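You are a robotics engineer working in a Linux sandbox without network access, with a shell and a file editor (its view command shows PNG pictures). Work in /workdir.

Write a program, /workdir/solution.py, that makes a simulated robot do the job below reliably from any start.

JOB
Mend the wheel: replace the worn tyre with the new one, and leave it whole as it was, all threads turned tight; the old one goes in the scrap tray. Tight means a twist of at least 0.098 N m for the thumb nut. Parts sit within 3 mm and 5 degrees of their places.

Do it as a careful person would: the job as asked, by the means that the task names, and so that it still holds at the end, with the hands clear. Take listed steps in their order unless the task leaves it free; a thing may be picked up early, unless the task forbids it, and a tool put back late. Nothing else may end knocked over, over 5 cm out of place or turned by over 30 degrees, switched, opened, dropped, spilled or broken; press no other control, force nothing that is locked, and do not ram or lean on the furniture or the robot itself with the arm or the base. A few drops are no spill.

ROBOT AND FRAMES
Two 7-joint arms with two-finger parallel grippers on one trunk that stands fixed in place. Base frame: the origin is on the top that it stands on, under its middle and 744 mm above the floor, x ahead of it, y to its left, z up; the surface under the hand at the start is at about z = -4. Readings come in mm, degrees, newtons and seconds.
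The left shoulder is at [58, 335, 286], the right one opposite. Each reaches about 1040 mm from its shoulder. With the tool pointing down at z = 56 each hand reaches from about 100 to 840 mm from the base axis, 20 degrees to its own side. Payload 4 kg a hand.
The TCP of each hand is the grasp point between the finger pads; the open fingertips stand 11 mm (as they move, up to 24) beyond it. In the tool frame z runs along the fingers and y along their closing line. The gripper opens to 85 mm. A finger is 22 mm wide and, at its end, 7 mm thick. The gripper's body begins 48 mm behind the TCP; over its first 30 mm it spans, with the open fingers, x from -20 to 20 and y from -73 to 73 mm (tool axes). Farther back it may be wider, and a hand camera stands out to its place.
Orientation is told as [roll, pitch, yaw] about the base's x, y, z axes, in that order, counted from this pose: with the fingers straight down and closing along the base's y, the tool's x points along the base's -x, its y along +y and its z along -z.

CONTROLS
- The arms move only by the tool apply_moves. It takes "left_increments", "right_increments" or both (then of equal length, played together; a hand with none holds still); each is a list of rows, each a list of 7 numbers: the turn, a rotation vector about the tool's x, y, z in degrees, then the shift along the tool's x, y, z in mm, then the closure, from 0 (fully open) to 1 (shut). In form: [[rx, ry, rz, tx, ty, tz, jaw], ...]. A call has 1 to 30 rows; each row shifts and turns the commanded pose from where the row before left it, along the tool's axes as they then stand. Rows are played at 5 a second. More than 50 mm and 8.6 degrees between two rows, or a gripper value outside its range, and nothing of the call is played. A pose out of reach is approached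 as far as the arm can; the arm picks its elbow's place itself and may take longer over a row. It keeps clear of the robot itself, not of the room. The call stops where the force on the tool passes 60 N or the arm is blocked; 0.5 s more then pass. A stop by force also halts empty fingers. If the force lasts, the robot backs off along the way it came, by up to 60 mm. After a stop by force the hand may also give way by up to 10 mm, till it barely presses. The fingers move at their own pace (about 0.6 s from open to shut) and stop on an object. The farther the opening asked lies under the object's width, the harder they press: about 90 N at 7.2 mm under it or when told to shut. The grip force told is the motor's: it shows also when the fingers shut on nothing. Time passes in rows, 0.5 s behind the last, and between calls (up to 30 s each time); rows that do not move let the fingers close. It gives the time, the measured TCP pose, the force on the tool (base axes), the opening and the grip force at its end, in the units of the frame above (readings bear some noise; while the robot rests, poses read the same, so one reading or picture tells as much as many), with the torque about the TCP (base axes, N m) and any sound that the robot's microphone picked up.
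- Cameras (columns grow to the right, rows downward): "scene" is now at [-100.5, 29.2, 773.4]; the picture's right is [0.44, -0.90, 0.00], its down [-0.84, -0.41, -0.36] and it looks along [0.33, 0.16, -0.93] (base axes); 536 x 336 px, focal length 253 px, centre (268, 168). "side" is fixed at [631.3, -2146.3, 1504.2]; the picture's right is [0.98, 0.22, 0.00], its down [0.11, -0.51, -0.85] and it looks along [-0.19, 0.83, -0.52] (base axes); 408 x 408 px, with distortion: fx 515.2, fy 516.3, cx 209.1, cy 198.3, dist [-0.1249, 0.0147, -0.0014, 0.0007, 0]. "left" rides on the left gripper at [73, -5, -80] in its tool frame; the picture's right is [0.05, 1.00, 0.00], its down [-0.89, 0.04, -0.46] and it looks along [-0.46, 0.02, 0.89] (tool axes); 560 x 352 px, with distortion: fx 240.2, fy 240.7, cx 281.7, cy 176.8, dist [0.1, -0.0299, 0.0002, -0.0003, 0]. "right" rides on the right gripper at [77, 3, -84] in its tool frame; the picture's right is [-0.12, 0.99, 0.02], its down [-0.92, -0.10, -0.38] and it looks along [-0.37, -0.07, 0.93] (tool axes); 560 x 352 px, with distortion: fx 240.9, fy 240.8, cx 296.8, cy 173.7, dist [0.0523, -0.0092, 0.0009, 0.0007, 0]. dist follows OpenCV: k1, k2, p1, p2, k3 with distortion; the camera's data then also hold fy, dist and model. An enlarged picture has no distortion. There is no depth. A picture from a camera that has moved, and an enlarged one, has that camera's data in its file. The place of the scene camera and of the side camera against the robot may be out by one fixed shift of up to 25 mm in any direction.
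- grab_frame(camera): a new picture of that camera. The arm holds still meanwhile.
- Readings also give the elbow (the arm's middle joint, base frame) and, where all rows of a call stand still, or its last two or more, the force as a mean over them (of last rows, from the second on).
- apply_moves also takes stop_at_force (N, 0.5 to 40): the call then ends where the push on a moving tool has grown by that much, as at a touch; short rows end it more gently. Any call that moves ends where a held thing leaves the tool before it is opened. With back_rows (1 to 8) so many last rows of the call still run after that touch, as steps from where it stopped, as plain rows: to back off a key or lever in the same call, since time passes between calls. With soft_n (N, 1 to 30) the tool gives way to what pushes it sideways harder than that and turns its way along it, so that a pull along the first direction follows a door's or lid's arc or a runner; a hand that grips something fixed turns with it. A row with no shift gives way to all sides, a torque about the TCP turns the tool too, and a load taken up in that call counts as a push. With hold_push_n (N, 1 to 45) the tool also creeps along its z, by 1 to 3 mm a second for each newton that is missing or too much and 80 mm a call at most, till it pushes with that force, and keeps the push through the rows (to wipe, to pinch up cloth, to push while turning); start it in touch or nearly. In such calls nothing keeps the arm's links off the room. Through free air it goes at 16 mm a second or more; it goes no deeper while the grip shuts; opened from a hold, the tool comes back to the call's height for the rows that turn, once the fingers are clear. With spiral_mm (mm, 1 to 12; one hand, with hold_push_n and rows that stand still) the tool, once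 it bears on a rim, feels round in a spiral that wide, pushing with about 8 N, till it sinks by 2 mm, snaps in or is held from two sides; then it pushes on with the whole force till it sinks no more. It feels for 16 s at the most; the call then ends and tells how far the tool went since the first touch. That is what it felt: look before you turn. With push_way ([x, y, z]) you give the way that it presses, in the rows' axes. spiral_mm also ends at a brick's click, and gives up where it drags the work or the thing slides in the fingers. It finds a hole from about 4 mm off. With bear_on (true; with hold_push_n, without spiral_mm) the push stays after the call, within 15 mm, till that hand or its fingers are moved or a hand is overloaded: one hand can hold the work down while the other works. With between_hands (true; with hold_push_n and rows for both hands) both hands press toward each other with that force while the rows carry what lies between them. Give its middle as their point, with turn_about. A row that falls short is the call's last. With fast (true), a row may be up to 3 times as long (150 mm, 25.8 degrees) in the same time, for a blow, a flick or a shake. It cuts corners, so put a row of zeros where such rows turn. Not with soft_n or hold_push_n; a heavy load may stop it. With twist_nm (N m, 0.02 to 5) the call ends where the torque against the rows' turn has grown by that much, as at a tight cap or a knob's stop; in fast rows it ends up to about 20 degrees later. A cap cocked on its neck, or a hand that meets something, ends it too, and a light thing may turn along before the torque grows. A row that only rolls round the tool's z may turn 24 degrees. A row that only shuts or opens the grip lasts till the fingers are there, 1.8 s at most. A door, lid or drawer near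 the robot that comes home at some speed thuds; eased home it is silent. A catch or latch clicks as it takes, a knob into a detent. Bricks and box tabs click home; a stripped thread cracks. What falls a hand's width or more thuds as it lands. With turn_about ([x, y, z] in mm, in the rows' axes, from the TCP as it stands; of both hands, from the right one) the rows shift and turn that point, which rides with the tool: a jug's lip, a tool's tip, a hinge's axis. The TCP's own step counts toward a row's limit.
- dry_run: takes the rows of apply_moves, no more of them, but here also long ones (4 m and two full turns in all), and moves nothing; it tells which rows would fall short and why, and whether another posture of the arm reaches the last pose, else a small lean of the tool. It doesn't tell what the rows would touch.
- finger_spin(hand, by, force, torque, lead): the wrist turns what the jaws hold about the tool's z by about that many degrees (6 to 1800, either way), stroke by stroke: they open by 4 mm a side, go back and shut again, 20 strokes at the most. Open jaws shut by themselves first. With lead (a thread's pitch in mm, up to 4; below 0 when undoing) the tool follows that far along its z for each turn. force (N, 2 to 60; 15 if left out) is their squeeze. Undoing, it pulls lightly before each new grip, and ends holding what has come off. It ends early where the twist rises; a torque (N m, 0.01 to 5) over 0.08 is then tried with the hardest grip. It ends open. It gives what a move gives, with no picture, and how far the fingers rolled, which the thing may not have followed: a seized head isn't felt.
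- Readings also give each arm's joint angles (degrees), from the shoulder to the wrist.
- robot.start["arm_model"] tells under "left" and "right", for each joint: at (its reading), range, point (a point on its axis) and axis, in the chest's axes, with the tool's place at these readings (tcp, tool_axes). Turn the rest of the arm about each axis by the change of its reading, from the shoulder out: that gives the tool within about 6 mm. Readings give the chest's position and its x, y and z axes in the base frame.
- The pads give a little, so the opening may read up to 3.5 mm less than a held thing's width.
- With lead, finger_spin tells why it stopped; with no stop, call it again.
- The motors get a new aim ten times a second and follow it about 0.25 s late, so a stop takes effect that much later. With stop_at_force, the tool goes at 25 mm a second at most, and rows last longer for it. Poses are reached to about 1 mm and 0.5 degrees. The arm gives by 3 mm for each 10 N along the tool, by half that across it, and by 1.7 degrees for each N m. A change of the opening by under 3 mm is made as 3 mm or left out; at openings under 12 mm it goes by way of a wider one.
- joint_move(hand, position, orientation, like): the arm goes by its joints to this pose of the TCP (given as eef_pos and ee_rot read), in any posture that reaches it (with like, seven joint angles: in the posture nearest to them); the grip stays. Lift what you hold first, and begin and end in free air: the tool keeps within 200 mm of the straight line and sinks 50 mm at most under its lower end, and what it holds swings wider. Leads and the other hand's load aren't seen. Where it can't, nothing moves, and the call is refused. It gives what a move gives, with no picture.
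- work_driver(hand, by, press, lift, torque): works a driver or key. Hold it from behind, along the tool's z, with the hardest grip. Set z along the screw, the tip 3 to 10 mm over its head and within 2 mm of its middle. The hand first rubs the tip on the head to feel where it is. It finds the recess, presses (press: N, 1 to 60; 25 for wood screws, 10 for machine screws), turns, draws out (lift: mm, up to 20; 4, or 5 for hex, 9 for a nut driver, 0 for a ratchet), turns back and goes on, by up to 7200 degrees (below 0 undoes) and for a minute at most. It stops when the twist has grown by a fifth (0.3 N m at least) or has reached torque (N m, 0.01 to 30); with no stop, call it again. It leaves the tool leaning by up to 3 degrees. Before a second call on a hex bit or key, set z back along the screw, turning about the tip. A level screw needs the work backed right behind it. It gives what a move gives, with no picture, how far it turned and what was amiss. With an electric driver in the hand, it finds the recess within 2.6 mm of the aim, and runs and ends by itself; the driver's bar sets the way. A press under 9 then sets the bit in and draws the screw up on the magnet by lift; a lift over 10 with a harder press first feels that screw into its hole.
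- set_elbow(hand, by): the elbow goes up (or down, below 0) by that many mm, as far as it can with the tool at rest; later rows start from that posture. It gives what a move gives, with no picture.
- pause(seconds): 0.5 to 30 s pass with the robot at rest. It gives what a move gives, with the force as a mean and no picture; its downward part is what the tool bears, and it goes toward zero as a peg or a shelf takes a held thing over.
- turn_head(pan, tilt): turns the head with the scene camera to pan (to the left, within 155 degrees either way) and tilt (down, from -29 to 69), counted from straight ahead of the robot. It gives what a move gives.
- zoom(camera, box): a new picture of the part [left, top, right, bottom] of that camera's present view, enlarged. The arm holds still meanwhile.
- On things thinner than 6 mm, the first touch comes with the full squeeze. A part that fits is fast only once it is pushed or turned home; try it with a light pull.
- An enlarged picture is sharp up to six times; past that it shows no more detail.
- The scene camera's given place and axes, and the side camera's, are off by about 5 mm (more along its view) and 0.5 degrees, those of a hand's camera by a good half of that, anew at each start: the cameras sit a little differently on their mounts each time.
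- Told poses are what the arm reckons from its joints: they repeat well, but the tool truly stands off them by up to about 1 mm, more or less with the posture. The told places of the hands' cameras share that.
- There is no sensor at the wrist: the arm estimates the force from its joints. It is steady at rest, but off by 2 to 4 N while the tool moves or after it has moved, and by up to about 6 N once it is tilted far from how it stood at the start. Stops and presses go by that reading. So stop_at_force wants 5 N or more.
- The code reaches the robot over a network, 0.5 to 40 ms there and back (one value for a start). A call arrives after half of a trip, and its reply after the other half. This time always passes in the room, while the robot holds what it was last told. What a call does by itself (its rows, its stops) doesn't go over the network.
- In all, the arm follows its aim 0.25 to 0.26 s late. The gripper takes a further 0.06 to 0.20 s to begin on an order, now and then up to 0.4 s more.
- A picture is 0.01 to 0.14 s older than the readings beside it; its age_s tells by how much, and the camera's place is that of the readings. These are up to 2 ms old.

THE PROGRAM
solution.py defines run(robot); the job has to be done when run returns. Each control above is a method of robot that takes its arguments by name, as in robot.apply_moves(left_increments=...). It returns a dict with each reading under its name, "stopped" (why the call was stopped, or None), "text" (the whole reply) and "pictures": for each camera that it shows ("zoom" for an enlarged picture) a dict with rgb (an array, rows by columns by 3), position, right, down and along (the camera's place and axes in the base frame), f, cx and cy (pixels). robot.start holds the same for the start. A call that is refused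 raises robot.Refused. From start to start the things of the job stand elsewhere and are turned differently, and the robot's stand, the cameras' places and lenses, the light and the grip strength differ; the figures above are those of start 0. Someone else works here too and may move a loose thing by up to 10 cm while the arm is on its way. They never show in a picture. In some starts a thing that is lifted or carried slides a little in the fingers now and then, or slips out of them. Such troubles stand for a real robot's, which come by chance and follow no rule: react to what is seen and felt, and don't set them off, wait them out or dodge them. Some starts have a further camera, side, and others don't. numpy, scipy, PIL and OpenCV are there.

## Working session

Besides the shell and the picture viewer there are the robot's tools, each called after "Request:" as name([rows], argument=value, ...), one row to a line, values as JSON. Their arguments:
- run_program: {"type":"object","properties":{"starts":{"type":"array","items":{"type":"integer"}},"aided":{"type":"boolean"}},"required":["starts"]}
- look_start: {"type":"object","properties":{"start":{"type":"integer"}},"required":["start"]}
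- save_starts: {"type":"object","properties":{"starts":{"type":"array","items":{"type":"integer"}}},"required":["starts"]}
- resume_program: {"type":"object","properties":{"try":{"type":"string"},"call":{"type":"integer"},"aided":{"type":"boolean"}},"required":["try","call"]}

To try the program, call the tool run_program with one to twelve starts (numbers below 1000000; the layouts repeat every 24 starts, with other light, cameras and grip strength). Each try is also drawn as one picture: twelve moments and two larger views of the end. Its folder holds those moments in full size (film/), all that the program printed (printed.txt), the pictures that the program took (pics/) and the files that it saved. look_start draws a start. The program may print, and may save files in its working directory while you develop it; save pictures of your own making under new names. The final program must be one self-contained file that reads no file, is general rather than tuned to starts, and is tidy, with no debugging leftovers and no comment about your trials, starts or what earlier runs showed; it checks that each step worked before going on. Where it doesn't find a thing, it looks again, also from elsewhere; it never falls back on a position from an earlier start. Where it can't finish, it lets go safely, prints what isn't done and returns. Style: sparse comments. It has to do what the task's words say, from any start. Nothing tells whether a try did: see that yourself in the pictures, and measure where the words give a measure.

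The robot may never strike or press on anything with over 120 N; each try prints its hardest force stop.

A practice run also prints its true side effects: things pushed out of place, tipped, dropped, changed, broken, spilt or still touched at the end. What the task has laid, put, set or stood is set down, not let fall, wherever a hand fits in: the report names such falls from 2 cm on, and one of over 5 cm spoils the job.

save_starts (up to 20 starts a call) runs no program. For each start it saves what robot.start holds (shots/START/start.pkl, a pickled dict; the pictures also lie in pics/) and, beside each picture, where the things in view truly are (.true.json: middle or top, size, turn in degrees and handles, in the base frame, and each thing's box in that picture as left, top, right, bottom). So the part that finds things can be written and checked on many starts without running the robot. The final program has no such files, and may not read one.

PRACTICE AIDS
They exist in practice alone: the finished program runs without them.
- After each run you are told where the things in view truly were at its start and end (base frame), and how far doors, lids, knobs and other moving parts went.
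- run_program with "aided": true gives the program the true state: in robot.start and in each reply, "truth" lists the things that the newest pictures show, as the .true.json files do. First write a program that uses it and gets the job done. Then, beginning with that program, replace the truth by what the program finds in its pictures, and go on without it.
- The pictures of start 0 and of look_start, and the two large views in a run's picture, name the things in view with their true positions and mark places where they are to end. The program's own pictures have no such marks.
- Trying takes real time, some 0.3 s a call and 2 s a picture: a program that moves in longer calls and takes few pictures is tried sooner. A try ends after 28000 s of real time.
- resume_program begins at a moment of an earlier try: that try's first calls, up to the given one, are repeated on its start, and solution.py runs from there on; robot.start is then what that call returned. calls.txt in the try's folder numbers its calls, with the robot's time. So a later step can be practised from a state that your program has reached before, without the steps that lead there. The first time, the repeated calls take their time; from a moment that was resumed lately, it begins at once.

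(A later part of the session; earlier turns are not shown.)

```bash
cd /workdir && sed -n 1051,1560p solution.py
```

```text
    def on_axle(self, height):
        return self.hub + height * self.scale * UP

    def loose(self, but=()):
        return [thing for thing in self.things if thing.pose is not None and not thing.mounted and thing not in but
                and all(arm.load is not thing.shape for arm in self.arms)]

    def wheel_bodies(self, margin=0.0):
        top = 90 if self.cap.mounted else AXLE_TIP
        return [Drum(self.hub, radius * self.scale + margin, self.on_axle(height)[2]) for radius, height in ((77, 30), (27, top))]

    def screened(self, point, eyes):
        """Tells for each eye whether the wheel is in its way to a point."""
        wheel = self.wheel_bodies()[0]
        sight = point + (eyes - point)[..., None, :] * np.linspace(0, 0.6, 20)[:, None]
        return wheel.distance(sight).min(-1) < min(wheel.distance(point) - 2, 8)

    def solids(self, but):
        """The exact bulk of the axle, the inner rim and every part but one."""
        solids = [Drum(self.hub, 3.5, self.on_axle(AXLE_TIP)[2]), Drum(self.hub, 48.2 * self.scale, self.on_axle(HUB_TOP)[2]),
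                  Drum(self.hub, 56.7 * self.scale, self.hub[2])]
        return solids + [Drum(thing.pose.at, outer, thing.pose.at[2] + top, inner)
                         for thing in self.things if thing is not but for inner, outer, _, top in thing.shape.solids]

    def ground(self, but, near, reach):
        """A function for the height of whatever would bear a falling thing near a point."""
        cells = grid(at_height(near, self.bench.z), reach + 100, 2.0)
        heights = self.bench.z + TRAY_FLOOR * (self.tray.body().distance(cells) < 0)
        heights[abs(self.tray.body().distance(cells) + 2) < 2] = self.bench.z + self.tray.shape.height
        for solid in self.solids(but):
            heights = np.where(solid.distance(cells) < 0, np.maximum(heights, solid.top), heights)
        return lambda points: heights[tuple(np.clip((points - cells[0, 0])[..., :2].T / 2 + 0.5, 0, len(cells) - 1).astype(int))].T

    def space(self, arm, ignore=(), balls=None, wheel=True, other=True):
        bench = self.bench
        tall = MAST + HEAD + [self.wall] + [body for a in self.arms if a is not arm and other for body in a.bodies()]
        ends = [Block([normal * (offset + 150)], [-normal]) for normal, offset in zip(bench.normals[2:], bench.offsets[2:])]
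        low = [thing.body() for thing in self.loose(ignore)] + (self.wheel_bodies() if wheel else [])
        return Space(arm, arm.balls() if balls is None else balls, tall + COLUMNS + ends + self.fixtures + low, tall)

    def head_view(self, picture=None):
        view = View(picture or self.robot.grab_frame(camera="scene")["pictures"]["scene"])
        view.eye = view.eye + self.head_error
        for body in MAST + COLUMNS + self.arms[0].bodies() + self.arms[1].bodies():
            view.hide(body.corners)
        return view

    def face(self, point):
        self.robot.turn_head(pan=float(np.clip(bearing(point - (-160, 0, 0)), -150, 150)), tilt=67)
        return self.head_view()

    def look_round(self):
        return [self.face(1000 * heading(pan)) for pan in (-105.0, 105.0, 0.0)]

    def hand_view(self, arm, around=None):
        """A picture from the hand in which the robot and its load are blanked."""
        view = arm.look(around)
        for body in MAST + COLUMNS:
            view.hide(body.corners)
        if arm.load is not None:
            for *centre, radius in load_balls(arm.load, arm.grasp):
                view.hide((centre + 1.3 * radius * BALL) @ view.tool.T + view.tcp)
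        return self.bench.tint(view)

    def survey(self):
        """Finds the wheel, the bench and what stands on it with the head."""
        self.overviews = [self.head_view(self.robot.start["pictures"]["scene"])] + self.look_round()
        wheels = [(find_wheel(view), view) for view in self.overviews]
        wheel, view = max(wheels, key=lambda entry: entry[0].support if entry[0] else 0)
        if wheel is None or wheel.support < 0.1:
            raise Stuck("the wheel was not found")
        self.hub = wheel.at
        self.bench = Bench(view, self.hub)
        self.wheel_view = self.head_view(enlarge(self.robot, "scene", self.face(self.hub), self.on_axle(30) + 95 * BALL))
        self.chart()

    def chart(self):
        """Maps the bench from the overviews."""
        self.bench.trace([self.bench.tint(view) for view in self.overviews])
        for view in self.overviews:
            self.bench.tint(view)
        self.fixtures = []
        for thing in (self.new, self.tray):
            self.spot(thing, self.overviews, self.hub, 800)
        known = self.wheel_bodies(15) + [thing.body(15) for thing in self.loose()]
        blocks, self.wall = self.bench.fixtures(self.overviews, known)
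        self.fixtures = blocks[:1] + [block for block in blocks[1:] if all(
            length((block.corners.mean(0) - thing.pose.at)[:2]) > thing.shape.radius + 100 for thing in self.loose())]

    def plausible(self, thing, pose):
        if self.bench.margin(pose.at) < 0.4 * thing.shape.radius:
            return False
        rivals = [other.body() for other in self.loose([thing]) if other.kind == thing.kind]
        return all(body.distance(pose.at + UP) > 0.4 * thing.shape.radius - 10
                   for body in rivals + MAST + COLUMNS + [Drum(self.hub, 45, 60)] + self.fixtures[:1])

    def spot(self, thing, views, near, reach):
        """Looks for a thing on the bench in pictures and tells whether it was there; a wide search has to be surer."""
        near, least = at_height(near, self.bench.z), 0.75 if reach > 200 else 0.4
        poses = [pose for view in views for pose in find(view, thing.shape, near, reach)
                 if pose.support > least and self.plausible(thing, pose)]
        if poses:
            pose = max(poses, key=lambda pose: pose.support)
            keeps_turn = thing.pose is not None and thing is not self.tray
            thing.pose = Pose(at_height(pose.at, near[2]), thing.pose.axes if keeps_turn else pose.axes, pose.support)
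        return bool(poses)

    def spot_fallen(self, thing, arm, near, reach):
        """Like spot, for a thing that may lie tilted or on top of others, with the hand's camera."""
        shape, ground, view = thing.shape, self.ground(thing, near, 1.5 * reach), self.hand_view(arm)
        others = [other.pose.at for other in self.things if other is not thing and abs(other.shape.radius - shape.radius) < 8]
        poses = [pose for pose in find_fallen(view, shape, at_height(near, self.bench.z), reach, ground)
                 if self.bench.margin(pose.at) > 0 and all(length(pose.at - at) > min(shape.radius, 18) for at in others)
                 and all(body.distance(pose.at) > 15 - shape.radius for body in self.fixtures)]
        best, least = None, 0.72 if shape.small else 0.5
        for pose in poses[:4]:
            view = self.hand_view(arm, surroundings(shape, pose, 15))
            closer = find_fallen(view, shape, pose.place(shape.height / 2 * UP), 10, ground) if shape.small else []
            seen = max((lodge(view, shape, guess, ground) for guess in [pose] + closer[:1]), key=lambda guess: guess.support)
            merit = seen.support - 0.05 * sum(length(seen.at - at) < 15 for at in thing.misses)
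            if merit > least:
                best, least = seen, merit
        if best:
            thing.pose = Pose(best.at, best.axes @ turn(yaw_of(thing.pose.axes) * UP))
            thing.fallen = (best.tilt() > 3 or abs(best.at[2] - self.bench.z) > 2
                            or any(other.body().distance(best.at + UP) < 0 for other in self.loose([thing])))
        return best is not None

    def make_out(self, thing, arm, near, reach):
        """Looks for a thing from where the hand is; tells whether it was there."""
        if not thing.fallen and self.spot(thing, [self.hand_view(arm)], near, reach):
            return True
        return thing.pose is not None and thing is not self.tray and self.spot_fallen(thing, arm, near, 0.7 * reach)

    def travel(self, arm, tcp, yaw, lean=0.0, ignore=()):
        """Takes the hand to a pose, clear of everything known."""
        for other in self.arms:
            if other is not arm and other not in self.resting:
                self.rest(other)
        self.resting.discard(arm)
        self.drive(arm, tcp, yaw, lean, ignore)

    def drive(self, arm, tcp, yaw, lean, ignore=()):
        for attempt in range(3):
            space = self.space(arm, ignore)
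            if arm.load is None and space.gaps(arm.aim, arm.aim_axes)[1:].min() > (10 if attempt else 45):
                arm.repose()
            space.excuse(arm.aim, arm.aim_axes)
            space.excuse(tcp, pointing_down(yaw, lean))
            heights, begin = (arm.aim[2], tcp[2]), yaw_of(arm.aim_axes)
            hang = (space.balls[:, 3] - space.balls[:, :3] @ arm.aim_axes[2]).max()
            levels = [max(heights), min(heights)] + [self.bench.z + hang + over for over in (80, 145, 220, 325)]
            levels = sorted((z for z in levels if z >= max(min(heights), self.bench.z + hang + 15)),
                            key=lambda z: round(abs(z - heights[0]) + abs(z - heights[1])))
            route = space.route((*arm.aim, begin, round(arm.lean())), (*tcp, yaw, lean), levels)
            if route is None:
                break
            if arm.follow(route):
                return
        raise Missed(f"the {arm.side} arm found no way to its work")

    def unfold(self, arm):
        """Gets a hand from wherever it starts into the open, with its wrist well inside its range."""
        tcp = at_height(arm.aim, max(arm.aim[2], self.bench.z + 345))
        arm.move(tcp - self.wall.normals[0] * min(self.wall.distance(tcp) - 135, 0))
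        begin = yaw_of(arm.aim_axes)
        surplus = arm.joints[6] - np.clip(arm.joints[6], -90, 90)
        if abs(arm.joints[2]) > 40 or abs(posture(arm.side, arm.tcp, arm.axes)[0][6]) > 150:
            arm.sweep(arm.aim, begin + 1.3 * surplus * np.sign(SHOULDERS[arm.side][1]), 0, begin)
            arm.raise_elbow()
            arm.repose()

    def rest(self, arm):
        """Parks a hand high over its own end of the bench."""
        shoulder = SHOULDERS[arm.side]
        states = np.array([(*(shoulder + radius * heading(swing))[:2], swing + 180 + roll)
                           for swing in np.arange(-150.0, 151, 10) for radius in (380, 420) for roll in (-90, -45, 0, 45, 90)])
        z = self.bench.z + 345
        places = np.column_stack([states[:, :2], np.full(len(states), z)])
        merit = (3 * np.minimum(self.space(arm).room(places, pointing_down(states[:, 2])), 28)
                 + 0.25 * np.minimum(places[:, 1] * np.sign(shoulder[1]), 680)
                 + 0.3 * np.minimum(self.bench.margin(places), 100) - 0.03 * length(places - arm.aim)
                 - 0.1 * abs(wrap(states[:, 2] + 180 - bearing(places - shoulder))))
        for best in np.argsort(-merit)[:24:6]:
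            with suppress(Stuck):
                self.drive(arm, places[best], states[best, 2], 0.0)
                self.resting.add(arm)
                return
        raise Stuck(f"the {arm.side} arm found no place to wait")

    def viewpoint(self, arm, point, height, unlike=(), leans=(0.0, -20.0)):
        """A tool pose (TCP, yaw, lean) from which the hand's camera sees a point well, or None."""
        places = np.repeat(grid(point + height * UP, 150, 25).reshape(-1, 3), 24, 0)
        yaws = np.resize(yaw_of(arm.aim_axes) + np.arange(-180.0, 180, 15), len(places))
        space = self.space(arm, other=False)
        for lean in leans:
            axes = pointing_down(yaws, lean)
            eyes = places + axes @ arm.mount.at
            rays = (point - eyes) / length(point - eyes)[:, None]
            askew = np.degrees(np.arccos(np.sum(rays * (axes @ [-0.31, 0, 0.95]), 1)))
            sight = point + (eyes - point)[:, None] * np.linspace(0.2, 0.9, 5)[:, None]
            room = space.room(places, axes)
            cost = askew + 0.06 * abs(yaws - yaw_of(arm.aim_axes)) - 0.5 * np.minimum(room, 30) + 40 * self.screened(point, eyes)
            cost += sum(0.5 * np.maximum(110 - abs(wrap(yaws - yaw)), 0) for yaw in unlike)
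            usable = (room > 12) & (askew < 24) & (np.min([body.distance(sight).min(1) for body in MAST + COLUMNS], 0) > 5)
            if usable.any():
                best = np.argmin(np.where(usable, cost, np.inf))
                return places[best], yaws[best], lean
        return None

    def visit(self, arm, point, height, **options):
        """Goes to look at a point; tells whether the arm could."""
        pose = self.viewpoint(arm, point, height, **options)
        if pose is not None:
            self.travel(arm, *pose)
        return pose is not None

    def search(self, thing):
        """Looks for a thing all over the bench, first with the head and then with the hands."""
        if self.spot(thing, [self.bench.tint(view) for view in self.look_round()], self.hub, 800):
            return
        last = self.hub if thing.pose is None else thing.pose.at
        points = grid(at_height(last, self.bench.z), 880, 220).reshape(-1, 3)
        points = points[self.bench.margin(points) > 0]
        for arm in sorted(self.arms, key=lambda arm: length(SHOULDERS[arm.side] - last)):
            covered = np.zeros(len(points), bool)
            for k in np.argsort(length(points - last)):
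                covered[k] = self.visit(arm, points[k], 240)
                if covered[k] and self.make_out(thing, arm, points[k], 260):
                    return
            points = points[~covered]
        raise Stuck(f"the {thing.name} was not found")

    def measure_wheel(self, arm):
        """Looks at the wheel from several sides; gives each view with the edges found in it."""
        sightings = []
        for height in (190, 125, 150, 110):
            unlike = [yaw_of(view.tool) for view, *_ in sightings[-2:]]
            if not self.visit(arm, self.on_axle(30), height, unlike=unlike, leans=(0.0,)):
                continue
            view = arm.look(self.on_axle(30) + 85 * heading(np.arange(0.0, 360, 30)) if sightings else None)
            wheel = find_wheel(view)
            if wheel is None or length((wheel.at - self.hub)[:2]) > 60:
                continue
            plain = Shape("wheel", self.scale)
            wheel = fit(view, plain, wheel, freedoms(4, 4, 7))
            dots = dot_phase(view, wheel, plain) if self.dots is None else self.dots
            wheel = fit(view, Shape("wheel", self.scale, dots), wheel, freedoms(3, 3, 5, about_z=3))
            if wheel.support > 0.5:
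                self.hub, self.dots = wheel.at, dots + yaw_of(wheel.axes)
                points, pixels, normals, _ = outline(view, Shape("wheel", self.scale, self.dots), Pose(self.hub))
                offsets, found = nearest_edges(view, pixels, normals, 2.5)
                sightings.append((view, points[found] / self.scale, (pixels + offsets[:, None] * normals)[found], normals[found]))
        if len(sightings) < 3:
            raise Stuck("the wheel could not be measured")
        return sightings

    def adjust(self, arm, sightings, felt):
        """Fits the camera's seat and the wheel's place and size to the edges seen and the heights felt."""
        def misfit(state):
            arm.mount_error, self.hub, self.scale = state[:6], state[6:9], state[9]
            errors = [state[:6] / [3, 3, 3, 0.2, 0.2, 0.2], [5 * (self.on_axle(height)[2] - z) for height, z in felt.items()]]
            for (view, points, pixels, normals), stray in zip(sightings, state[10:].reshape(-1, 4)):
                arm.remount(view)
                spots = self.hub + stray[:3] + self.scale * points @ turn(stray[3] * UP)
                errors += [stray[:3] / 0.4, np.sum((view.project(spots) - pixels) * normals, 1)]
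            return np.hstack(errors)

        state = np.array([*arm.mount_error, *self.hub, self.scale] + [0.0] * 4 * len(sightings))
        state = least_squares(misfit, least_squares(misfit, state).x, loss="soft_l1", f_scale=0.7).x
        if np.median(abs(misfit(state))) > 1.5 or not 0.8 < self.scale < 1.15:
            raise Stuck("the views of the wheel don't agree")
        self.bench.lay_out(self.on_axle(BENCH)[2])
        for thing in self.things:
            thing.shape = Shape(thing.kind, self.scale, self.dots if thing is self.rim else None)
            if thing.mounted:
                thing.pose = Pose(self.on_axle(SEATS[thing.kind]))
            elif thing.pose is not None:
                thing.pose.at[2] = self.bench.z

    def align_head(self):
        """Corrects the head's camera by the measured wheel."""
        view = self.wheel_view
        wheel = fit(view, Shape("wheel", self.scale, self.dots), find_wheel(view) or Pose(self.bench.middle),
                    freedoms(3, 3, 14, axes=view.axes))
        self.head_error = self.hub - wheel.at
        for view in self.overviews[:4]:
            view.eye = view.eye + self.head_error


# Per kind: width between the pads, fingertips over the foot, and the grip's distance from the middle.
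GRIPS = {"cap": (20, 2.6, 0), "nut": (34, 1.8, 0), "spacer": (26, 1.2, 0), "rim": (35.6, 30, 0), "tyre": (26.6, 12.4, 62.5)}
# Where the parts come to rest on the axle before they are turned or pressed home.
RESTS = {**SEATS, "nut": THREAD_START, "cap": AXLE_TIP - 4}
PITCH, TIGHT, LOOSENING, CAP_PUSH, FIRMEST, PARTING = 1.25, 0.25, 1.2, 46.0, 200.0, 17.0


def grip_width(thing):
    return GRIPS[thing.kind][0] * thing.shape.scale


def gape(thing):
    return grip_width(thing) + (13 if thing.kind == "tyre" else 18)


def planned_grasp(thing, lean, side):
    """The pose of a level thing in the frame of the tool that holds it."""
    width, height, offset = np.array(GRIPS[thing.kind]) * thing.shape.scale
    axes = pointing_down(0.0, lean)
    tcp = (height + 11 * abs(np.sin(np.radians(lean)))) * UP - axes @ [0, side * offset, fingertip(width)]
    return Pose(np.zeros(3)).within(tcp, axes)


def upright_lean(grasp):
    """The lean that holds a thing level, as far as the hand can lean."""
    x, _, z = grasp.axes[:, 2]
    return float(np.clip(round(np.degrees(np.arctan2(x, -z))), -25, 40))


class Repair(Scene):
    """The steps of the job."""

    def __init__(self, robot):
        super().__init__(robot)
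        self.fitter = self.helper = None
        self.spoilt_spots = []
        self.chance = np.random.default_rng(0)

    def prepare(self):
        self.survey()
        self.helper, self.fitter = sorted(self.arms, key=lambda arm: length(SHOULDERS[arm.side] - self.hub))
        for arm in self.arms:
            self.unfold(arm)
        glimpses = []
        with suppress(Stuck):
            if self.visit(self.helper, self.on_axle(30), 150):
                glimpses.append(self.helper.look(self.on_axle(30) + 105 * heading(np.arange(0.0, 360, 30))))
        self.rest(self.helper)
        self.overviews.append(self.hand_view(self.helper))
        sightings = self.measure_wheel(self.fitter)
        self.adjust(self.fitter, sightings, {})
        top = self.touch(self.on_axle(CAP_TOP))
        if abs(top - self.on_axle(CAP_TOP)[2]) > 16:
            raise Stuck("the axle cap is not where it was seen")
        self.adjust(self.fitter, sightings, {CAP_TOP: top})
        self.align_head()
        self.chart()
        for thing in (self.new, self.tray):
            if thing.pose is None:
                self.search(thing)
                self.chart()
        foot = self.touch(self.free_spot(self.cap, [(self.fitter, 0.0, planned_grasp(self.cap, 0, 1))]))
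        if abs(foot - self.bench.z) < 4:
            self.adjust(self.fitter, sightings, {CAP_TOP: top, BENCH: foot})
        for view in glimpses:
            wheel = fit(view, Shape("wheel", self.scale, self.dots), Pose(self.hub), freedoms(4, 4, 4))
            if wheel.support > 0.5:
                self.helper.mount_error[:3] = view.tool.T @ (self.hub - wheel.at)

    def stance(self, arm, thing, grasp, at, lean, like=None):
        """The best yaw in which to hold a thing at a place, and the room that it leaves."""
        turns = np.arange(-180.0, 180, 7.5)
        yaws = (yaw_of(arm.aim_axes) if like is None else like) + turns
        axes = pointing_down(yaws, lean)
        ignore = [thing] + [other for other in self.loose() if other.body().distance(at + UP) < 0]
        space = self.space(arm, ignore, hand_balls(gape(thing), arm.mount.at), length((at - self.hub)[:2]) > 60, False)
        room = np.min([space.room(at + lift * UP - axes @ grasp.at, axes) for lift in (0, 45, 95)], 0)
        blind = self.screened(at, at + axes @ (arm.mount.at - grasp.at))
        merit = np.minimum(room, 16) + 0.1 * np.minimum(room, 40) - 0.06 * abs(turns) - 15 * blind
        if thing is self.rim:
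            merit += 6 * (turns % 60 == 0) + 6 * (turns == 0)  # keeps its six dots where they were
        if self.tray in ignore:
            merit += 3 * abs(np.sin(2 * np.radians(yaws - yaw_of(self.tray.pose.axes))))
        best = np.argmax(merit - 100 * (room < 3))
        return yaws[best], room[best]

    def choose_hold(self, thing, places, arms):
        """An arm, lean and grasp that serve at all the places, or None; after misses it varies."""
        options, variety = [], 3 * max(len(thing.misses) - 1, 0)
        for arm in arms:
            for lean in (0.0, -12.0, -22.0):
                for side in (1, -1) if thing.kind == "tyre" else (1,):
                    grasp = planned_grasp(thing, lean, side)
                    yaws, rooms = np.transpose([self.stance(arm, thing, grasp, at, lean) for at in places])
                    ease = min(rooms.min(), 20) - 0.01 * abs(yaws - yaw_of(arm.aim_axes)).sum()
                    if rooms.min() > 3:
                        options.append((ease + variety * self.chance.normal(), rooms.min(), (arm, lean, grasp)))
                _, room, hold = max(options, key=lambda option: option[0], default=(0, 0, None))
                if room > 12 and not variety:
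                    return hold
        return hold

    def awkward_hold(self, thing):
        """An arm, lean, grasp and yaw for a thing that lies tilted or close to others."""
        width, height, offset = np.array(GRIPS[thing.kind]) * self.scale
        pose, yaws, options = thing.pose, np.arange(0.0, 360, 5), []
        middle, depth = pose.place((thing.shape.height + height) / 2 * UP), (thing.shape.height - height) / 2
        ground, solids, opening = self.ground(thing, middle, 150), self.solids(thing), gape(thing)
        tips = np.array([(x, sign * (opening / 2 + y), fingertip(width)) for x in (-11, 0, 11) for sign in (1, -1) for y in (-2, 8)])
        for arm in self.arms:
            balls = hand_balls(opening, arm.mount.at)
            space = self.space(arm, self.things, balls, wheel=False, other=False)
            balls = balls[balls[:, 3] > 12]
            for lean in (0.0, -12.0, 12.0, -22.0, 22.0):
                axes = pointing_down(yaws, lean)
                x, skew, z = (pose.axes[:, 2] @ axes).T
                righting = np.degrees(np.arctan2(x, -z))
                for side in (1, -1) if offset else (1,):
                    tcp = middle - side * offset * (axes[..., 1] - skew[:, None] * pose.axes[:, 2]) + (depth - fingertip(width)) * axes[..., 2]
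                    corners = tcp[:, None] + tips @ axes.transpose(0, 2, 1)
                    shallow = np.maximum((ground(corners) + 1.2 - corners[..., 2]).max(1), 0)
                    tcp[:, 2] += np.minimum(shallow, 1.5 * depth)
                    centres = tcp[:, None] + balls[:, :3] @ axes.transpose(0, 2, 1)
                    close = np.min([(solid.distance(centres) - balls[:, 3]).min(1) for solid in solids], 0)
                    room = np.min([space.room(tcp + lift * UP, axes) for lift in (0, 45, 95)], 0)
                    merit = (np.minimum(room, 12) - 100 * (room < 3) + 2 * np.minimum(close, 3) - 3 * shallow - 100 * abs(skew)
                             - 0.3 * abs(righting - np.clip(righting, -25, 40)) - 0.1 * abs(lean) - 0.1 * np.minimum(abs(righting), 30)
                             + 2 * (arm is self.fitter) - 8 * self.screened(pose.at, tcp + axes @ arm.mount.at)
                             + max(len(thing.misses) - 1, 0) * self.chance.normal(size=len(yaws)))
                    k = np.argmax(merit)
                    options.append((merit[k], arm, lean, pose.within(tcp[k], axes[k]), yaws[k]))
        merit, *hold = max(options, key=lambda option: option[0])
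        if merit < -80:
            raise Missed(f"the {thing.name} lies out of reach")
        return hold

    def free_spot(self, thing, holds):
        """Bare bench near the wheel where each of the holds has room for the thing."""
        bench = self.bench
        wood, shown = bench.woods(bench.tint(self.face(self.hub)))
        taken = ndimage.binary_opening(shown & ~wood, iterations=2) | ~(bench.bare | wood) | (bench.margin(bench.cells) < 30)
        clear = ndimage.distance_transform_edt(~taken) * bench.STEP
        for body in [other.body(12) for other in self.loose([thing])] + self.wheel_bodies(8) + self.spoilt_spots + self.fixtures:
            clear = np.minimum(clear, body.distance(bench.cells))
        cells, clear = bench.cells[::3, ::3].reshape(-1, 3), clear[::3, ::3].ravel() - thing.shape.radius
        cost = (length(cells - self.hub) - 4 * np.minimum(clear, 35) - np.minimum(bench.margin(cells), 130)
                - np.minimum(length((cells - SHOULDERS[self.helper.side])[:, :2]), 220))
        for k in np.argsort(np.where(clear > 8, cost, np.inf))[:min(np.sum(clear > 8), 500)]:
            if all(self.stance(arm, thing, grasp, cells[k], lean)[1] > 12 for arm, lean, grasp in holds):
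                return cells[k]
        raise Stuck(f"there is no room on the bench for the {thing.name}")

    def examine(self, arm, thing, pose, freedom):
        return sight(arm.look(surroundings(thing.shape, pose, 12)), thing.shape, pose, freedom)

    def check_grasp(self, arm, thing):
        """Sees how the thing sits in the fingers now."""
        view = arm.look(surroundings(thing.shape, arm.grasp.carried_by(arm.tcp, arm.axes), 14))
        pose = arm.grasp.carried_by(view.tcp, view.tool)
        lever = pose.at - view.tcp - (fingertip(arm.opening) - 6) * view.tool[:, 2]
        twist, droop = 2.0 * (thing is self.rim), 7 if thing.kind == "tyre" else 4
        steady = sight(view, thing.shape, pose, freedoms(0.6, 0.6, 0, 0.2, 0.2, twist, view.tool), 400)
        shifted = sight(view, thing.shape, pose, freedoms(3, 1, 4, droop, 7, twist, view.tool, lever), 6000)
        seen = shifted if shifted.support > steady.support + 0.15 else steady
        if thing in (self.cap, self.nut) and seen.tilt() < 10:
            seen = ranged(view, thing.shape, seen)
        if seen.support > 0.45:
            arm.grasp = seen.within(view.tcp, view.tool)
            if thing.kind != "tyre":  # the fingers centre it
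                arm.grasp.at[1] -= arm.grasp.place(GRIPS[thing.kind][1] * UP)[1]
        return seen.support > 0.45

    def probe(self, arm, z, force=9.0, step=3.0):
        """Goes down or up to a height, or until something really resists."""
        free = arm.force[2]
        for _ in range(5):
            before = arm.tcp[2]
            if arm.move(at_height(arm.aim, z), step=step, touch=force):
                break
            if abs(before - arm.tcp[2]) < 0.8 or abs(arm.force[2] - free) > force - 2:
                break

    def locate(self, thing):
        """Finds a loose thing from close by."""
        for searched in (False, True):
            if searched:
                self.search(thing)
            for arm in sorted(self.arms, key=lambda arm: arm in self.resting):
                if self.visit(arm, thing.pose.at, 150 if thing.shape.radius > 60 else 120):
                    if self.make_out(thing, arm, thing.pose.at, 170):
                        return
                    break
        raise Missed(f"the {thing.name} could not be made out")

    def pick(self, thing, arm, lean, grasp, yaw=None):
        """Closes the fingers on a thing and lifts it clear."""
        if yaw is None:
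            yaw, _ = self.stance(arm, thing, grasp, thing.pose.at, lean, thing.last_yaw)
        axes = pointing_down(yaw, lean)
        clear = thing.shape.height - GRIPS[thing.kind][1] * self.scale + (20 if thing.fallen else 10)
        if thing.mounted:
            clear = max(clear, self.on_axle(AXLE_TIP - GRIPS[thing.kind][1] + 10)[2] - thing.pose.at[2])
        arm.jaws(gape(thing))
        self.travel(arm, thing.pose.at + clear * UP - axes @ grasp.at, yaw, lean)
        slack = 1.0 if thing.mounted else 3.0
        seen = self.examine(arm, thing, thing.pose, freedoms(slack, slack, 0.3, thing.fallen, thing.fallen, 3 * (thing is self.rim)))
        if seen.support > 0.5:
            thing.pose = Pose(at_height(seen.at, thing.pose.at[2]), seen.axes)
        elif not (thing.mounted or self.screened(thing.pose.at, arm.tcp + axes @ arm.mount.at)):
            raise Missed(f"the {thing.name} is no longer where it was")
        tcp = thing.pose.at - axes @ grasp.at
        arm.move(at_height(tcp, arm.aim[2]))
        self.probe(arm, tcp[2], 10, 5)
        if arm.tcp[2] > tcp[2] + 3:
            arm.move(tcp + clear * UP)
            thing.last_yaw = yaw + 60
            raise Missed(f"the fingers met something beside the {thing.name}")
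        arm.settle(tcp, axes, 0.6)
        if not arm.clasp(grip_width(thing), thing.grip):
            arm.release(gape(thing))
```

```bash
cd /workdir && sed -n 1561,2052p solution.py
```

```text
            arm.rise(clear)
            raise Missed(f"the fingers did not close on the {thing.name}")
        arm.load, arm.grasp = thing.shape, thing.pose.within(arm.tcp, arm.axes)
        arm.grasp.at[1] = grasp.at[1]
        if thing.mounted:
            self.draw_off(arm, thing)
        else:
            self.probe(arm, arm.aim[2] + 25, 20, 12)

    def draw_off(self, arm, thing):
        """Lifts a held part along the axle until it is free of it; a further try grips and pulls harder."""
        top = arm.aim[2] + self.on_axle(AXLE_TIP + 9)[2] - arm.grasp.carried_by(arm.aim, arm.aim_axes).at[2]
        grip, thing.grip, thing.mounted = thing.grip, FIRMEST, False
        if thing.kind == "tyre" and not self.part_from_hub(arm):
            thing.last_yaw = yaw_of(arm.axes) + 100
        elif thing is self.cap and grip == FIRMEST and arm is self.fitter and self.wall.distance(arm.joint_points()[3]) > 280:
            arm.call("set_elbow", by=-100)  # leaves the shoulder more strength for the pull
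            arm.move(at_height(arm.aim, top + 24), step=2)
        elif thing is self.cap or grip == FIRMEST and thing is not self.nut:
            arm.move(at_height(arm.aim, top + 8), step=2)
        else:
            self.probe(arm, top, 18, 5)
        if arm.tcp[2] < top - 4:
            thing.mounted = True
            self.let_go(arm, thing, top + 10)
            raise Missed(f"the {thing.name} does not come off")
        thing.grip = grip

    def comes_alone(self, arm, seat):
        """Lifts a tyre and looks through it for the bench; lowers it again if the inner rim is stuck in it."""
        foot = self.on_axle(HUB_TOP)
        for lift in (PARTING, PARTING + 7):
            self.probe(arm, seat + lift, 18, 5)
            view, raised = arm.look(foot + 45 * BALL), grid(foot + (lift - 1) * UP, 45, 1.0)
            brim = raised + (view.eye - raised) * 15 / (view.eye[2] - raised[..., 2:])
            inside = np.maximum(length((raised - foot)[..., :2]), length((brim - foot)[..., :2])) < 44.5 * self.scale
            warmth = colours(view, raised)[0][inside & view.shows(view.project(raised)), 1]
            if len(warmth) < 200 or np.ptp(np.percentile(warmth, (30, 98))) > 0.4 * self.bench.warmth:
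                return True
        self.probe(arm, seat)
        return False

    def holding_pose(self, holder, lifter):
        """A pose (TCP, yaw, lean) in which shut fingers reach the hub past the tyre and the hand that lifts it."""
        swings, yaws, leans = map(np.ravel, np.meshgrid(np.arange(0.0, 360, 15), np.arange(0.0, 360, 10), np.linspace(-28, 28, 9)))
        axes, balls = pointing_down(yaws, leans), hand_balls(0, holder.mount.at)
        tcp = self.on_axle(HUB_TOP) + 24 * heading(swings) + 11 * abs(axes[:, 2, :1]) * UP - fingertip(0) * axes[..., 2]
        space = self.space(holder, balls=balls, wheel=False, other=False)
        space.limb_bodies += lifter.bodies()
        space.bodies += lifter.limbs() + [Drum(self.hub, 0, self.on_axle(AXLE_TIP)[2]),
                                          Drum(self.hub, 75 * self.scale, self.on_axle(31)[2], 57 * self.scale)]
        for *centre, radius in hand_balls(lifter.opening, lifter.mount.at):
            centre = lifter.tcp + lifter.axes @ centre
            space.bodies.append(Capsule(centre, centre + PARTING * UP, radius))
        room = np.min([space.room(tcp - back * axes[..., 2], axes) for back in (0, 25, 50, 75)]
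                      + [self.space(holder, balls=balls).room(tcp - 100 * axes[..., 2], axes)], 0)
        best = np.argmax(room)
        if room[best] < 5:
            raise Missed("the other hand can't reach the inner rim")
        return tcp[best], yaws[best], leans[best]

    def part_from_hub(self, arm):
        """Lifts a tyre off the inner rim, which the other hand holds down if it comes along; tells whether they parted."""
        seat = arm.aim[2]
        if self.comes_alone(arm, seat):
            return True
        holder = self.helper if arm is self.fitter else self.fitter
        try:
            tcp, yaw, lean = self.holding_pose(holder, arm)
            way = pointing_down(yaw, lean)[:, 2]
            holder.jaws(0)
            self.resting.discard(holder)
            self.drive(holder, tcp - 100 * way, yaw, lean)
        except Missed:
            self.rest(holder)
            return False
        try:
            if holder.move(tcp - 8 * way, step=8, touch=12):
                self.probe(holder, tcp[2] - 12, 12, 1.5)
                self.probe(arm, seat + PARTING, 30, 2)
        finally:
            holder.move(tcp - 8 * way if holder.tcp[2] < tcp[2] + 8 else holder.aim, step=4)
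            holder.move(tcp - 100 * way, step=12)
            self.rest(holder)
        return self.comes_alone(arm, seat)

    def carry(self, arm, thing, at, over, like=None):
        """Brings a held thing over a place."""
        lean = upright_lean(arm.grasp)
        yaw, room = self.stance(arm, thing, arm.grasp, at, lean, like)
        if room < 0:
            raise Missed(f"the {thing.name} can't be brought to its place in this grasp")
        self.travel(arm, at + over * UP - pointing_down(yaw, lean) @ arm.grasp.at, yaw, lean)

    def level_axes(self, arm):
        """Tool axes that hold the load level, as far as there is room for that."""
        tilt = np.degrees(np.cross(arm.aim_axes @ arm.grasp.axes[:, 2], UP))
        space = self.space(arm, self.things, wheel=False)
        if np.radians(length(tilt)) * arm.load.radius > 0.9 and abs(arm.lean()) < 30:
            for most in (20, 10, 5):
                axes = turn(tilt * min(1, most / length(tilt))) @ arm.aim_axes
                if space.room(arm.aim, axes) > 0:
                    return axes
        return arm.aim_axes

    def set_down(self, arm, thing, at):
        """Lowers a held thing until it stands, and lets go; tells whether it got down."""
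        seen = self.check_grasp(arm, thing)
        axes, above = self.level_axes(arm), arm.aim[2]
        held = arm.grasp.carried_by(np.zeros(3), axes)
        tcp = at_height(at - held.at, at[2] - held.place(thing.shape.hull())[:, 2].min())
        sure = seen and held.tilt() < 6
        slack = 5 if sure else 16
        arm.move(at_height(tcp, max(above, tcp[2] + slack)), axes)
        self.probe(arm, tcp[2] + slack, step=5)
        self.probe(arm, tcp[2] - slack, 7, 1.2)
        if arm.tcp[2] > tcp[2] + slack - 0.5:
            arm.move(at_height(arm.aim, above))
            return False
        standing = arm.grasp.carried_by(arm.tcp, arm.axes)
        thing.pose = Pose(at_height(standing.at, at[2]), turn(yaw_of(standing.axes) * UP))
        thing.last_yaw, thing.fallen = yaw_of(arm.axes), not sure
        self.let_go(arm, thing, arm.tcp[2] + 30)
        return True

    def let_go(self, arm, thing, z):
        arm.move(at_height(arm.aim, arm.tcp[2]))
        arm.release(grip_width(thing) + 10)
        if thing.kind == "tyre":
            self.shed(arm, thing)
        arm.move(at_height(arm.aim, z), step=12)

    def shed(self, arm, tyre):
        """Sees that a tyre stays down as the open fingers rise, and rubs it off if it clings."""
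        low, axes = arm.aim, arm.aim_axes
        for roll in (4, -8, 8):
            arm.move(low + 16 * UP, step=8)
            seen = self.examine(arm, tyre, tyre.pose, freedoms(3, 3, 1, 1, 1))
            if seen.support > 0.5 and seen.tilt() < 4 and seen.at[2] < tyre.pose.at[2] + 2:
                return
            self.probe(arm, low[2] - 6, 15, 2)
            arm.move(arm.aim, axes @ turn([roll, 0, 0]), touch=20)
            arm.move(arm.aim, axes)

    def lay_aside(self, arm, thing, next_hold=None):
        """Sets a held thing on the bench where it can be taken again; small parts leave room for the rim."""
        next_hold = next_hold or (self.fitter, 0.0, planned_grasp(thing, 0, 1))
        for _ in range(4):
            kept = []
            if self.rim.mounted and self.worn.mounted:
                spot = self.free_spot(self.rim, [(self.fitter, 0.0, planned_grasp(self.rim, 0, 1))])
                kept = [Drum(spot, self.rim.shape.radius + 12, 40)]
            self.spoilt_spots += kept
            spot = self.free_spot(thing, [(arm, upright_lean(arm.grasp), arm.grasp), next_hold])
            self.spoilt_spots = [body for body in self.spoilt_spots if body not in kept]
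            self.carry(arm, thing, spot, 28)
            if self.set_down(arm, thing, spot):
                return
            self.spoilt_spots.append(Drum(spot, 10, 40))
        raise Stuck(f"the {thing.name} could not be set down")

    def follow_tray(self, arm):
        """Looks where the tray is now; tells whether it is still under the hand."""
        tray, aimed, view = self.tray, self.tray.pose.at, self.hand_view(arm)
        if not self.spot(tray, [view], aimed, 150):
            seen = fit(view, tray.shape, tray.pose, freedoms(15, 15, 1, about_z=6))
            if seen.support > 0.4:
                tray.pose = Pose(at_height(seen.at, aimed[2]), seen.axes)
            elif not self.spot(tray, [self.bench.tint(self.face(aimed))], aimed, 150):
                raise Missed("the scrap tray is no longer where it was")
        return length(tray.pose.at - aimed) < 25

    def scrap(self, arm, thing):
        for _ in range(4):
            self.carry(arm, thing, self.tray.pose.at, 85)
            if self.follow_tray(arm):
                break
        self.check_grasp(arm, thing)
        floor = self.tray.pose.at + TRAY_FLOOR * self.scale * UP
        self.carry(arm, thing, floor, 42)
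        away = at_height(arm.aim_axes @ arm.grasp.at, 0)
        if not self.set_down(arm, thing, floor + 3 * away / length(away)):
            raise Missed("the worn tyre does not go down into the tray")
        arm.rise(45)
        seen = self.examine(arm, thing, thing.pose, freedoms(3, 3, 2, 2, 2))
        thing.fallen = seen.support < 0.4 or seen.tilt() > 4.5 or length(seen.at - floor) > 30
        if thing.fallen:
            raise Missed("the worn tyre does not lie flat in the tray")

    def thread_on(self, arm, thing, rest, slack):
        """Lowers a held part onto the axle, feeling for the way in; tells whether it got to where it rests."""
        axes = self.level_axes(arm)
        tcp = rest - axes @ arm.grasp.at
        entry = tcp[2] + self.on_axle(HUB_TOP if thing.kind == "tyre" else AXLE_TIP)[2] - rest[2]
        inside = max(entry - (2.2 if thing.kind == "tyre" else 5.5), tcp[2] + 0.5)
        arm.move(at_height(tcp, arm.aim[2]), axes)
        arm.settle(at_height(tcp, entry + 5), axes)
        self.probe(arm, entry - 7, step=1.5)
        if inside < arm.tcp[2] < entry + 6:
            arm.play([[0, 0, 0, 0, 0, 0, 1 - arm.width / 85]] * 5, hold_push_n=9, spiral_mm=4)
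            arm.check_load()
        if arm.tcp[2] < entry - 2.2:
            self.probe(arm, tcp[2] - 4, 11, 3.5)
            if thing is self.cap:
                arm.move(arm.aim - 7 * UP, step=1.5, touch=25)
        return arm.tcp[2] < min(tcp[2] + slack, inside)

    def line_up_rim(self, arm):
        """Turns the held rim on the axle until its six dots stand as they did."""
        if not self.check_grasp(arm, self.rim):
            return
        error, seat = wrap(yaw_of(arm.axes @ arm.grasp.axes), 60), arm.tcp[2]
        tcp, axes = self.hub + turn(-error * UP) @ (arm.aim - self.hub), turn(-error * UP) @ arm.aim_axes
        if abs(error) > 3 and self.space(arm, self.things, wheel=False).room(tcp, axes) > 3:
            arm.move(at_height(arm.aim, seat + 3), step=3)
            arm.move(at_height(tcp, seat + 3), axes)
            self.probe(arm, seat - 4, 11, 3.5)

    def mount(self, arm, thing):
        rest = self.on_axle(RESTS[thing.kind])
        like = yaw_of(arm.aim_axes) - yaw_of(arm.aim_axes @ arm.grasp.axes) if thing.kind not in ("tyre", "nut") else None
        self.carry(arm, thing, rest, self.on_axle(AXLE_TIP + 14)[2] - rest[2], like)
        above = arm.aim[2]
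        for slack in (4, 6, 7):
            if not self.check_grasp(arm, thing) or arm.grasp.carried_by(arm.aim, self.level_axes(arm)).tilt() > 6:
                raise Missed(f"the {thing.name} sits badly in the fingers")
            if self.thread_on(arm, thing, rest, slack):
                break
            arm.move(at_height(arm.aim, above), step=6)
        else:
            raise Missed(f"the {thing.name} does not go onto the axle")
        if thing is self.rim:
            self.line_up_rim(arm)
        thing.pose = Pose(rest, turn(yaw_of(arm.axes @ arm.grasp.axes) * UP))
        thing.last_yaw = yaw_of(arm.axes)
        self.let_go(arm, thing, self.on_axle(CAP_TOP + 12)[2] + fingertip(30))
        if not self.seated(arm, thing, thing.pose):
            thing.fallen = True
            raise Missed(f"the {thing.name} is not in its seat")

    def seated(self, arm, thing, seat):
        seen = self.examine(arm, thing, seat, freedoms(1, 1, 2, 1, 1, 6 * (thing is self.rim)))
        thing.mounted = seen.support > 0.45 and length(seen.at - seat.at) < (6 if thing is self.cap else 3.5)
        if thing.mounted:
            thing.pose, thing.fallen = Pose(seat.at, turn(yaw_of(seen.axes) * UP)), False
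        return thing.mounted

    def on_wheel(self, thing):
        """Looks whether a part last known at the wheel sits on the axle."""
        if length((thing.pose.at - self.hub)[:2]) > 45:
            return False
        seats = [Pose(self.on_axle(height), turn(yaw_of(thing.pose.axes) * UP)) for height in {RESTS[thing.kind], SEATS[thing.kind]}]
        self.visit(self.fitter, seats[0].at, self.on_axle(135)[2] - seats[0].at[2])
        return any(self.seated(self.fitter, thing, seat) for seat in seats)

    def shift(self, thing, put):
        """Takes a thing from wherever it is and puts it: on the axle, in the tray or aside."""
        thing.misses, trouble = [], f"the {thing.name} can't be got to lie right"
        for _ in range(16):
            try:
                if self.shift_once(thing, put):
                    return
            except Missed as error:
                trouble = str(error)
                thing.misses.append(thing.pose.at)
                self.free_hands(thing)
        raise Stuck(trouble)

    def shift_once(self, thing, put):
        """Tells whether the thing got there, rather than to a handier place on the way."""
        if all(arm.load is None for arm in self.arms):
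            if put == self.scrap and thing.misses:
                self.locate(self.tray)
            if not thing.mounted and self.on_wheel(thing) and put == self.mount:
                return True
            if not thing.mounted:
                self.locate(thing)
            goals = {self.mount: [self.on_axle(SEATS[thing.kind])], self.scrap: [self.tray.pose.at]}.get(put, [])
            if not self.take(thing, goals):
                return False
        put(next(arm for arm in self.arms if arm.load is not None), thing)
        return True

    def take(self, thing, goals):
        """Takes a thing in a grasp that serves at the goals, or else first lays it where that can be done."""
        if thing is self.nut and thing.mounted:
            self.unscrew()
            return True
        able = [self.fitter, self.helper][:2 if thing.kind == "tyre" else 1]
        if thing is self.cap and thing.mounted and len(thing.misses) % 2:
            able = [self.helper] + able * (len(thing.misses) == 1)  # the nearer arm pulls harder
        direct = not thing.fallen and self.choose_hold(thing, [thing.pose.at] + goals, able)
        hold = direct or not thing.fallen and self.choose_hold(thing, [thing.pose.at], self.arms) or self.awkward_hold(thing)
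        next_hold = direct or not goals or self.choose_hold(thing, goals, able)
        if not next_hold:
            raise Stuck(f"the place for the {thing.name} is out of reach")
        self.pick(thing, *hold)
        if direct or not goals:
            return True
        self.lay_aside(hold[0], thing, next_hold)
        return False

    def free_hands(self, thing):
        """After a mishap: lays the thing down if it is still held, and notes where it fell if not."""
        for arm in self.arms:
            if arm.load is not None:
                with suppress(Missed):
                    self.lay_aside(arm, thing)
            if arm.lost_at is not None:
                thing.pose, thing.fallen, arm.lost_at = Pose(at_height(arm.lost_at, self.bench.z), thing.pose.axes), True, None
                arm.jaws(gape(thing))
                arm.move(at_height(arm.aim, max(arm.aim[2], self.on_axle(CAP_TOP + 36)[2])))

    def turning_arc(self):
        """The middle and the width of the widest range of yaws that the fitter has over the axle."""
        yaws = np.arange(0.0, 360, 5)
        space = self.space(self.fitter, balls=hand_balls(52, self.fitter.mount.at), wheel=False, other=False)
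        blocked = yaws[space.room(self.on_axle(92), pointing_down(yaws)) < 10]
        slack = abs(wrap(yaws[:, None] - blocked)).min(1, initial=180)
        return yaws[slack.argmax()], float(np.clip(2 * slack.max() - 20, 30, 90))

    def spin_nut(self, way, torque):
        """Turns the nut (way 1 does it up) until it is tight or at the thread's end; tells what was felt."""
        arm, grasp = self.fitter, planned_grasp(self.nut, 0, 1)
        middle, stroke = self.turning_arc()
        axes = pointing_down(middle + way * stroke / 2)
        height = self.nut_height()
        arm.move(arm.aim, axes)
        self.probe(arm, (self.on_axle(height) - axes @ grasp.at)[2], 10, 5)
        turns = 9 if way > 0 else max(THREAD_START - height, 0.5) * self.scale / PITCH + 2.2
        for _ in range(int(turns * 360 / stroke) + 1):
            tcp = self.on_axle(np.clip(height, SEATS["nut"], THREAD_START)) - axes @ grasp.at
            arm.settle(tcp, axes, 1.0)
            arm.call("finger_spin", by=way * stroke, lead=way * PITCH, torque=torque)
            arm.width = arm.opening - 6 * (arm.squeeze > 8)
            height -= arm.reply["fingers rolled"] / 360 * PITCH / self.scale
            if arm.stopped:
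                break
        return arm.stopped or ""

    def nut_height(self):
        """How high the nut is on the axle, measured against the axle's tip in the same picture."""
        arm, shape, yaw = self.fitter, self.nut.shape, self.turning_arc()[0]
        arm.jaws(grip_width(self.nut) + 12)
        self.travel(arm, self.on_axle(AXLE_TIP + 12) + fingertip(40) * UP, yaw)
        view = arm.look(surroundings(shape, Pose(self.on_axle(67)), 14))
        seen = max((sight(view, shape, Pose(self.on_axle(height)), freedoms(0.5, 0.5, 1), 100)
                    for height in np.arange(SEATS["nut"], THREAD_START + 3, 2.0)), key=lambda pose: pose.support)
        if seen.support < 0.4:
            self.nut.mounted = False
            raise Missed("the thumb nut is not on the axle")
        tip = fit(view, Shape("tip", self.scale), Pose(self.on_axle(AXLE_TIP)), freedoms(1, 1, 0), 400)
        ray, axle = seen.place(shape.height * UP) - view.eye, (tip.at if tip.support > 0.5 else self.hub) - view.eye
        top = view.eye[2] + ray[2] * (axle[:2] @ ray[:2]) / (ray[:2] @ ray[:2])
        self.nut.pose = Pose(at_height(self.hub, top - shape.height))
        return (top - shape.height - self.hub[2]) / self.scale

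    def clear_axle(self):
        self.fitter.release(grip_width(self.nut) + 12)
        self.fitter.move(at_height(self.fitter.aim, self.on_axle(AXLE_TIP + 12)[2] + fingertip(40)), step=12)

    def unscrew(self):
        """Undoes the nut and lifts it off the axle."""
        arm = self.fitter
        self.spin_nut(-1, LOOSENING)
        if not arm.clasp(grip_width(self.nut), self.nut.grip):
            self.clear_axle()
            raise Missed("the fingers did not close on the thumb nut")
        arm.load, arm.grasp = self.nut.shape, planned_grasp(self.nut, 0, 1)
        self.draw_off(arm, self.nut)

    def clasp_seated(self, thing):
        """Lowers the open fingers over a part in its seat and closes them on it."""
        arm = self.fitter
        tcp = self.on_axle(SEATS[thing.kind]) - arm.aim_axes @ planned_grasp(thing, 0, 1).at
        self.probe(arm, tcp[2], 10, 5)
        arm.settle(tcp)
        return arm.clasp(grip_width(thing), thing.grip)

    def snug_nut(self):
        """Turns the nut slowly up to its stop, as the strokes leave it a little short; tells whether the twist rose."""
        arm = self.fitter
        if self.clasp_seated(self.nut):
            arm.play([[0, 0, 0.3, 0, 0, 0, 1 - arm.width / 85]] * 60, twist_nm=TIGHT)
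        tight = "torque grew" in (arm.stopped or "")
        self.clear_axle()
        return tight

    def tighten_nut(self):
        for _ in range(5):
            if not self.nut.mounted:
                self.shift(self.nut, self.mount)
            with suppress(Missed):
                felt = self.spin_nut(1, TIGHT)
                self.clear_axle()
                if "torque asked for" not in felt:
                    continue
                if self.nut_height() > SEATS["nut"] + 3:
                    self.shift(self.nut, self.lay_aside)
                elif self.snug_nut():
                    return
        raise Stuck("the thumb nut does not come tight")

    def touch(self, point, force=9):
        """Presses straight down on a place with shut fingers and tells the height that was felt."""
        arm = self.fitter
        arm.jaws(0)
        top = point + fingertip(0) * UP
        yaw, _ = self.stance(arm, self.cap, planned_grasp(self.cap, 0, 1), point, 0)
        self.travel(arm, top + 20 * UP, yaw)
        arm.settle(top + 18 * UP)
        free, above = arm.force, arm.aim
        self.probe(arm, top[2] - 18, 8, 1.2)
        for _ in range(12):
            missing = force - (arm.force - free)[2]
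            if missing < 4:
                break
            relief = 0.25 * at_height(arm.force - free, 0) * (force > 15)
            arm.move(arm.aim + relief - min(0.28 * missing, 4) * UP, step=1.2)
        if force > 15:
            arm.move(at_height(above, arm.tcp[2] - 2.5), step=3)
        height = arm.tcp[2] - fingertip(0)
        arm.move(at_height(arm.aim, arm.tcp[2] + 16))
        return height

    def cap_holds(self):
        """Tries the cap with a light pull."""
        arm = self.fitter
        arm.jaws(gape(self.cap))
        held, seat = self.clasp_seated(self.cap), arm.tcp[2]
        arm.rise(4, 1)
        held = held and arm.tcp[2] < seat + 1.5
        arm.rise(-4, 1)
        self.let_go(arm, self.cap, seat + 25)
        return held

    def press_cap(self):
        for push in (CAP_PUSH, CAP_PUSH + 4, CAP_PUSH + 7, CAP_PUSH + 7):
            proud = self.touch(self.on_axle(CAP_TOP), push) - self.on_axle(CAP_TOP)[2]
            if abs(proud) < 2.2 and (self.fitter.sound.endswith("snap") or self.cap_holds()):
                return
            if not self.on_wheel(self.cap):
                self.shift(self.cap, self.mount)
        raise Stuck("the axle cap does not go home")

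    def withdraw(self):
        """Puts down whatever is held and takes both hands clear."""
        for arm in self.arms:
            for thing in self.things:
                if arm.load is thing.shape:
                    with suppress(Stuck):
                        self.lay_aside(arm, thing)
                if arm.load is thing.shape:
                    with suppress(Stuck):
                        above = arm.aim[2]
                        self.probe(arm, self.bench.z + 15)
                        if arm.stopped or arm.tcp[2] < self.bench.z + 30:
                            self.let_go(arm, thing, above)
            if self.wall is not None and arm not in self.resting:
                with suppress(Stuck):
                    self.rest(arm)

    def steps(self):
        return [
            ("find the wheel, the new tyre and the tray", self.prepare),
            ("pull off the axle cap", lambda: self.shift(self.cap, self.lay_aside)),
            ("undo the thumb nut", lambda: self.shift(self.nut, self.lay_aside)),
            ("take off the spacer", lambda: self.shift(self.spacer, self.lay_aside)),
            ("take off the outer rim", lambda: self.shift(self.rim, self.lay_aside)),
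            ("put the worn tyre in the scrap tray", lambda: self.shift(self.worn, self.scrap)),
            ("fit the new tyre", lambda: self.shift(self.new, self.mount)),
            ("refit the outer rim", lambda: self.shift(self.rim, self.mount)),
            ("refit the spacer", lambda: self.shift(self.spacer, self.mount)),
            ("refit the thumb nut", lambda: self.shift(self.nut, self.mount)),
            ("tighten the thumb nut", self.tighten_nut),
            ("refit the axle cap", lambda: self.shift(self.cap, self.mount)),
            ("press the axle cap home", self.press_cap),
        ]


def run(robot):
    repair = Repair(robot)
    steps = repair.steps()
    try:
        while steps:
            steps[0][1]()
            steps.pop(0)
        print("The wheel is mended and the worn tyre is in the scrap tray.")
    except (Stuck, robot.Refused, ValueError, IndexError) as trouble:
        print(f"Stopped: {trouble}. Not done: {'; '.join(name for name, _ in steps)}.")
    with suppress(robot.Refused):
        repair.withdraw()
```

```bash
cd /workdir && cp solution.py keep/solution_065.py && md5sum solution.py
```

```text
a8eb91bd53e9db15ac885ded132b4979  solution.py
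```

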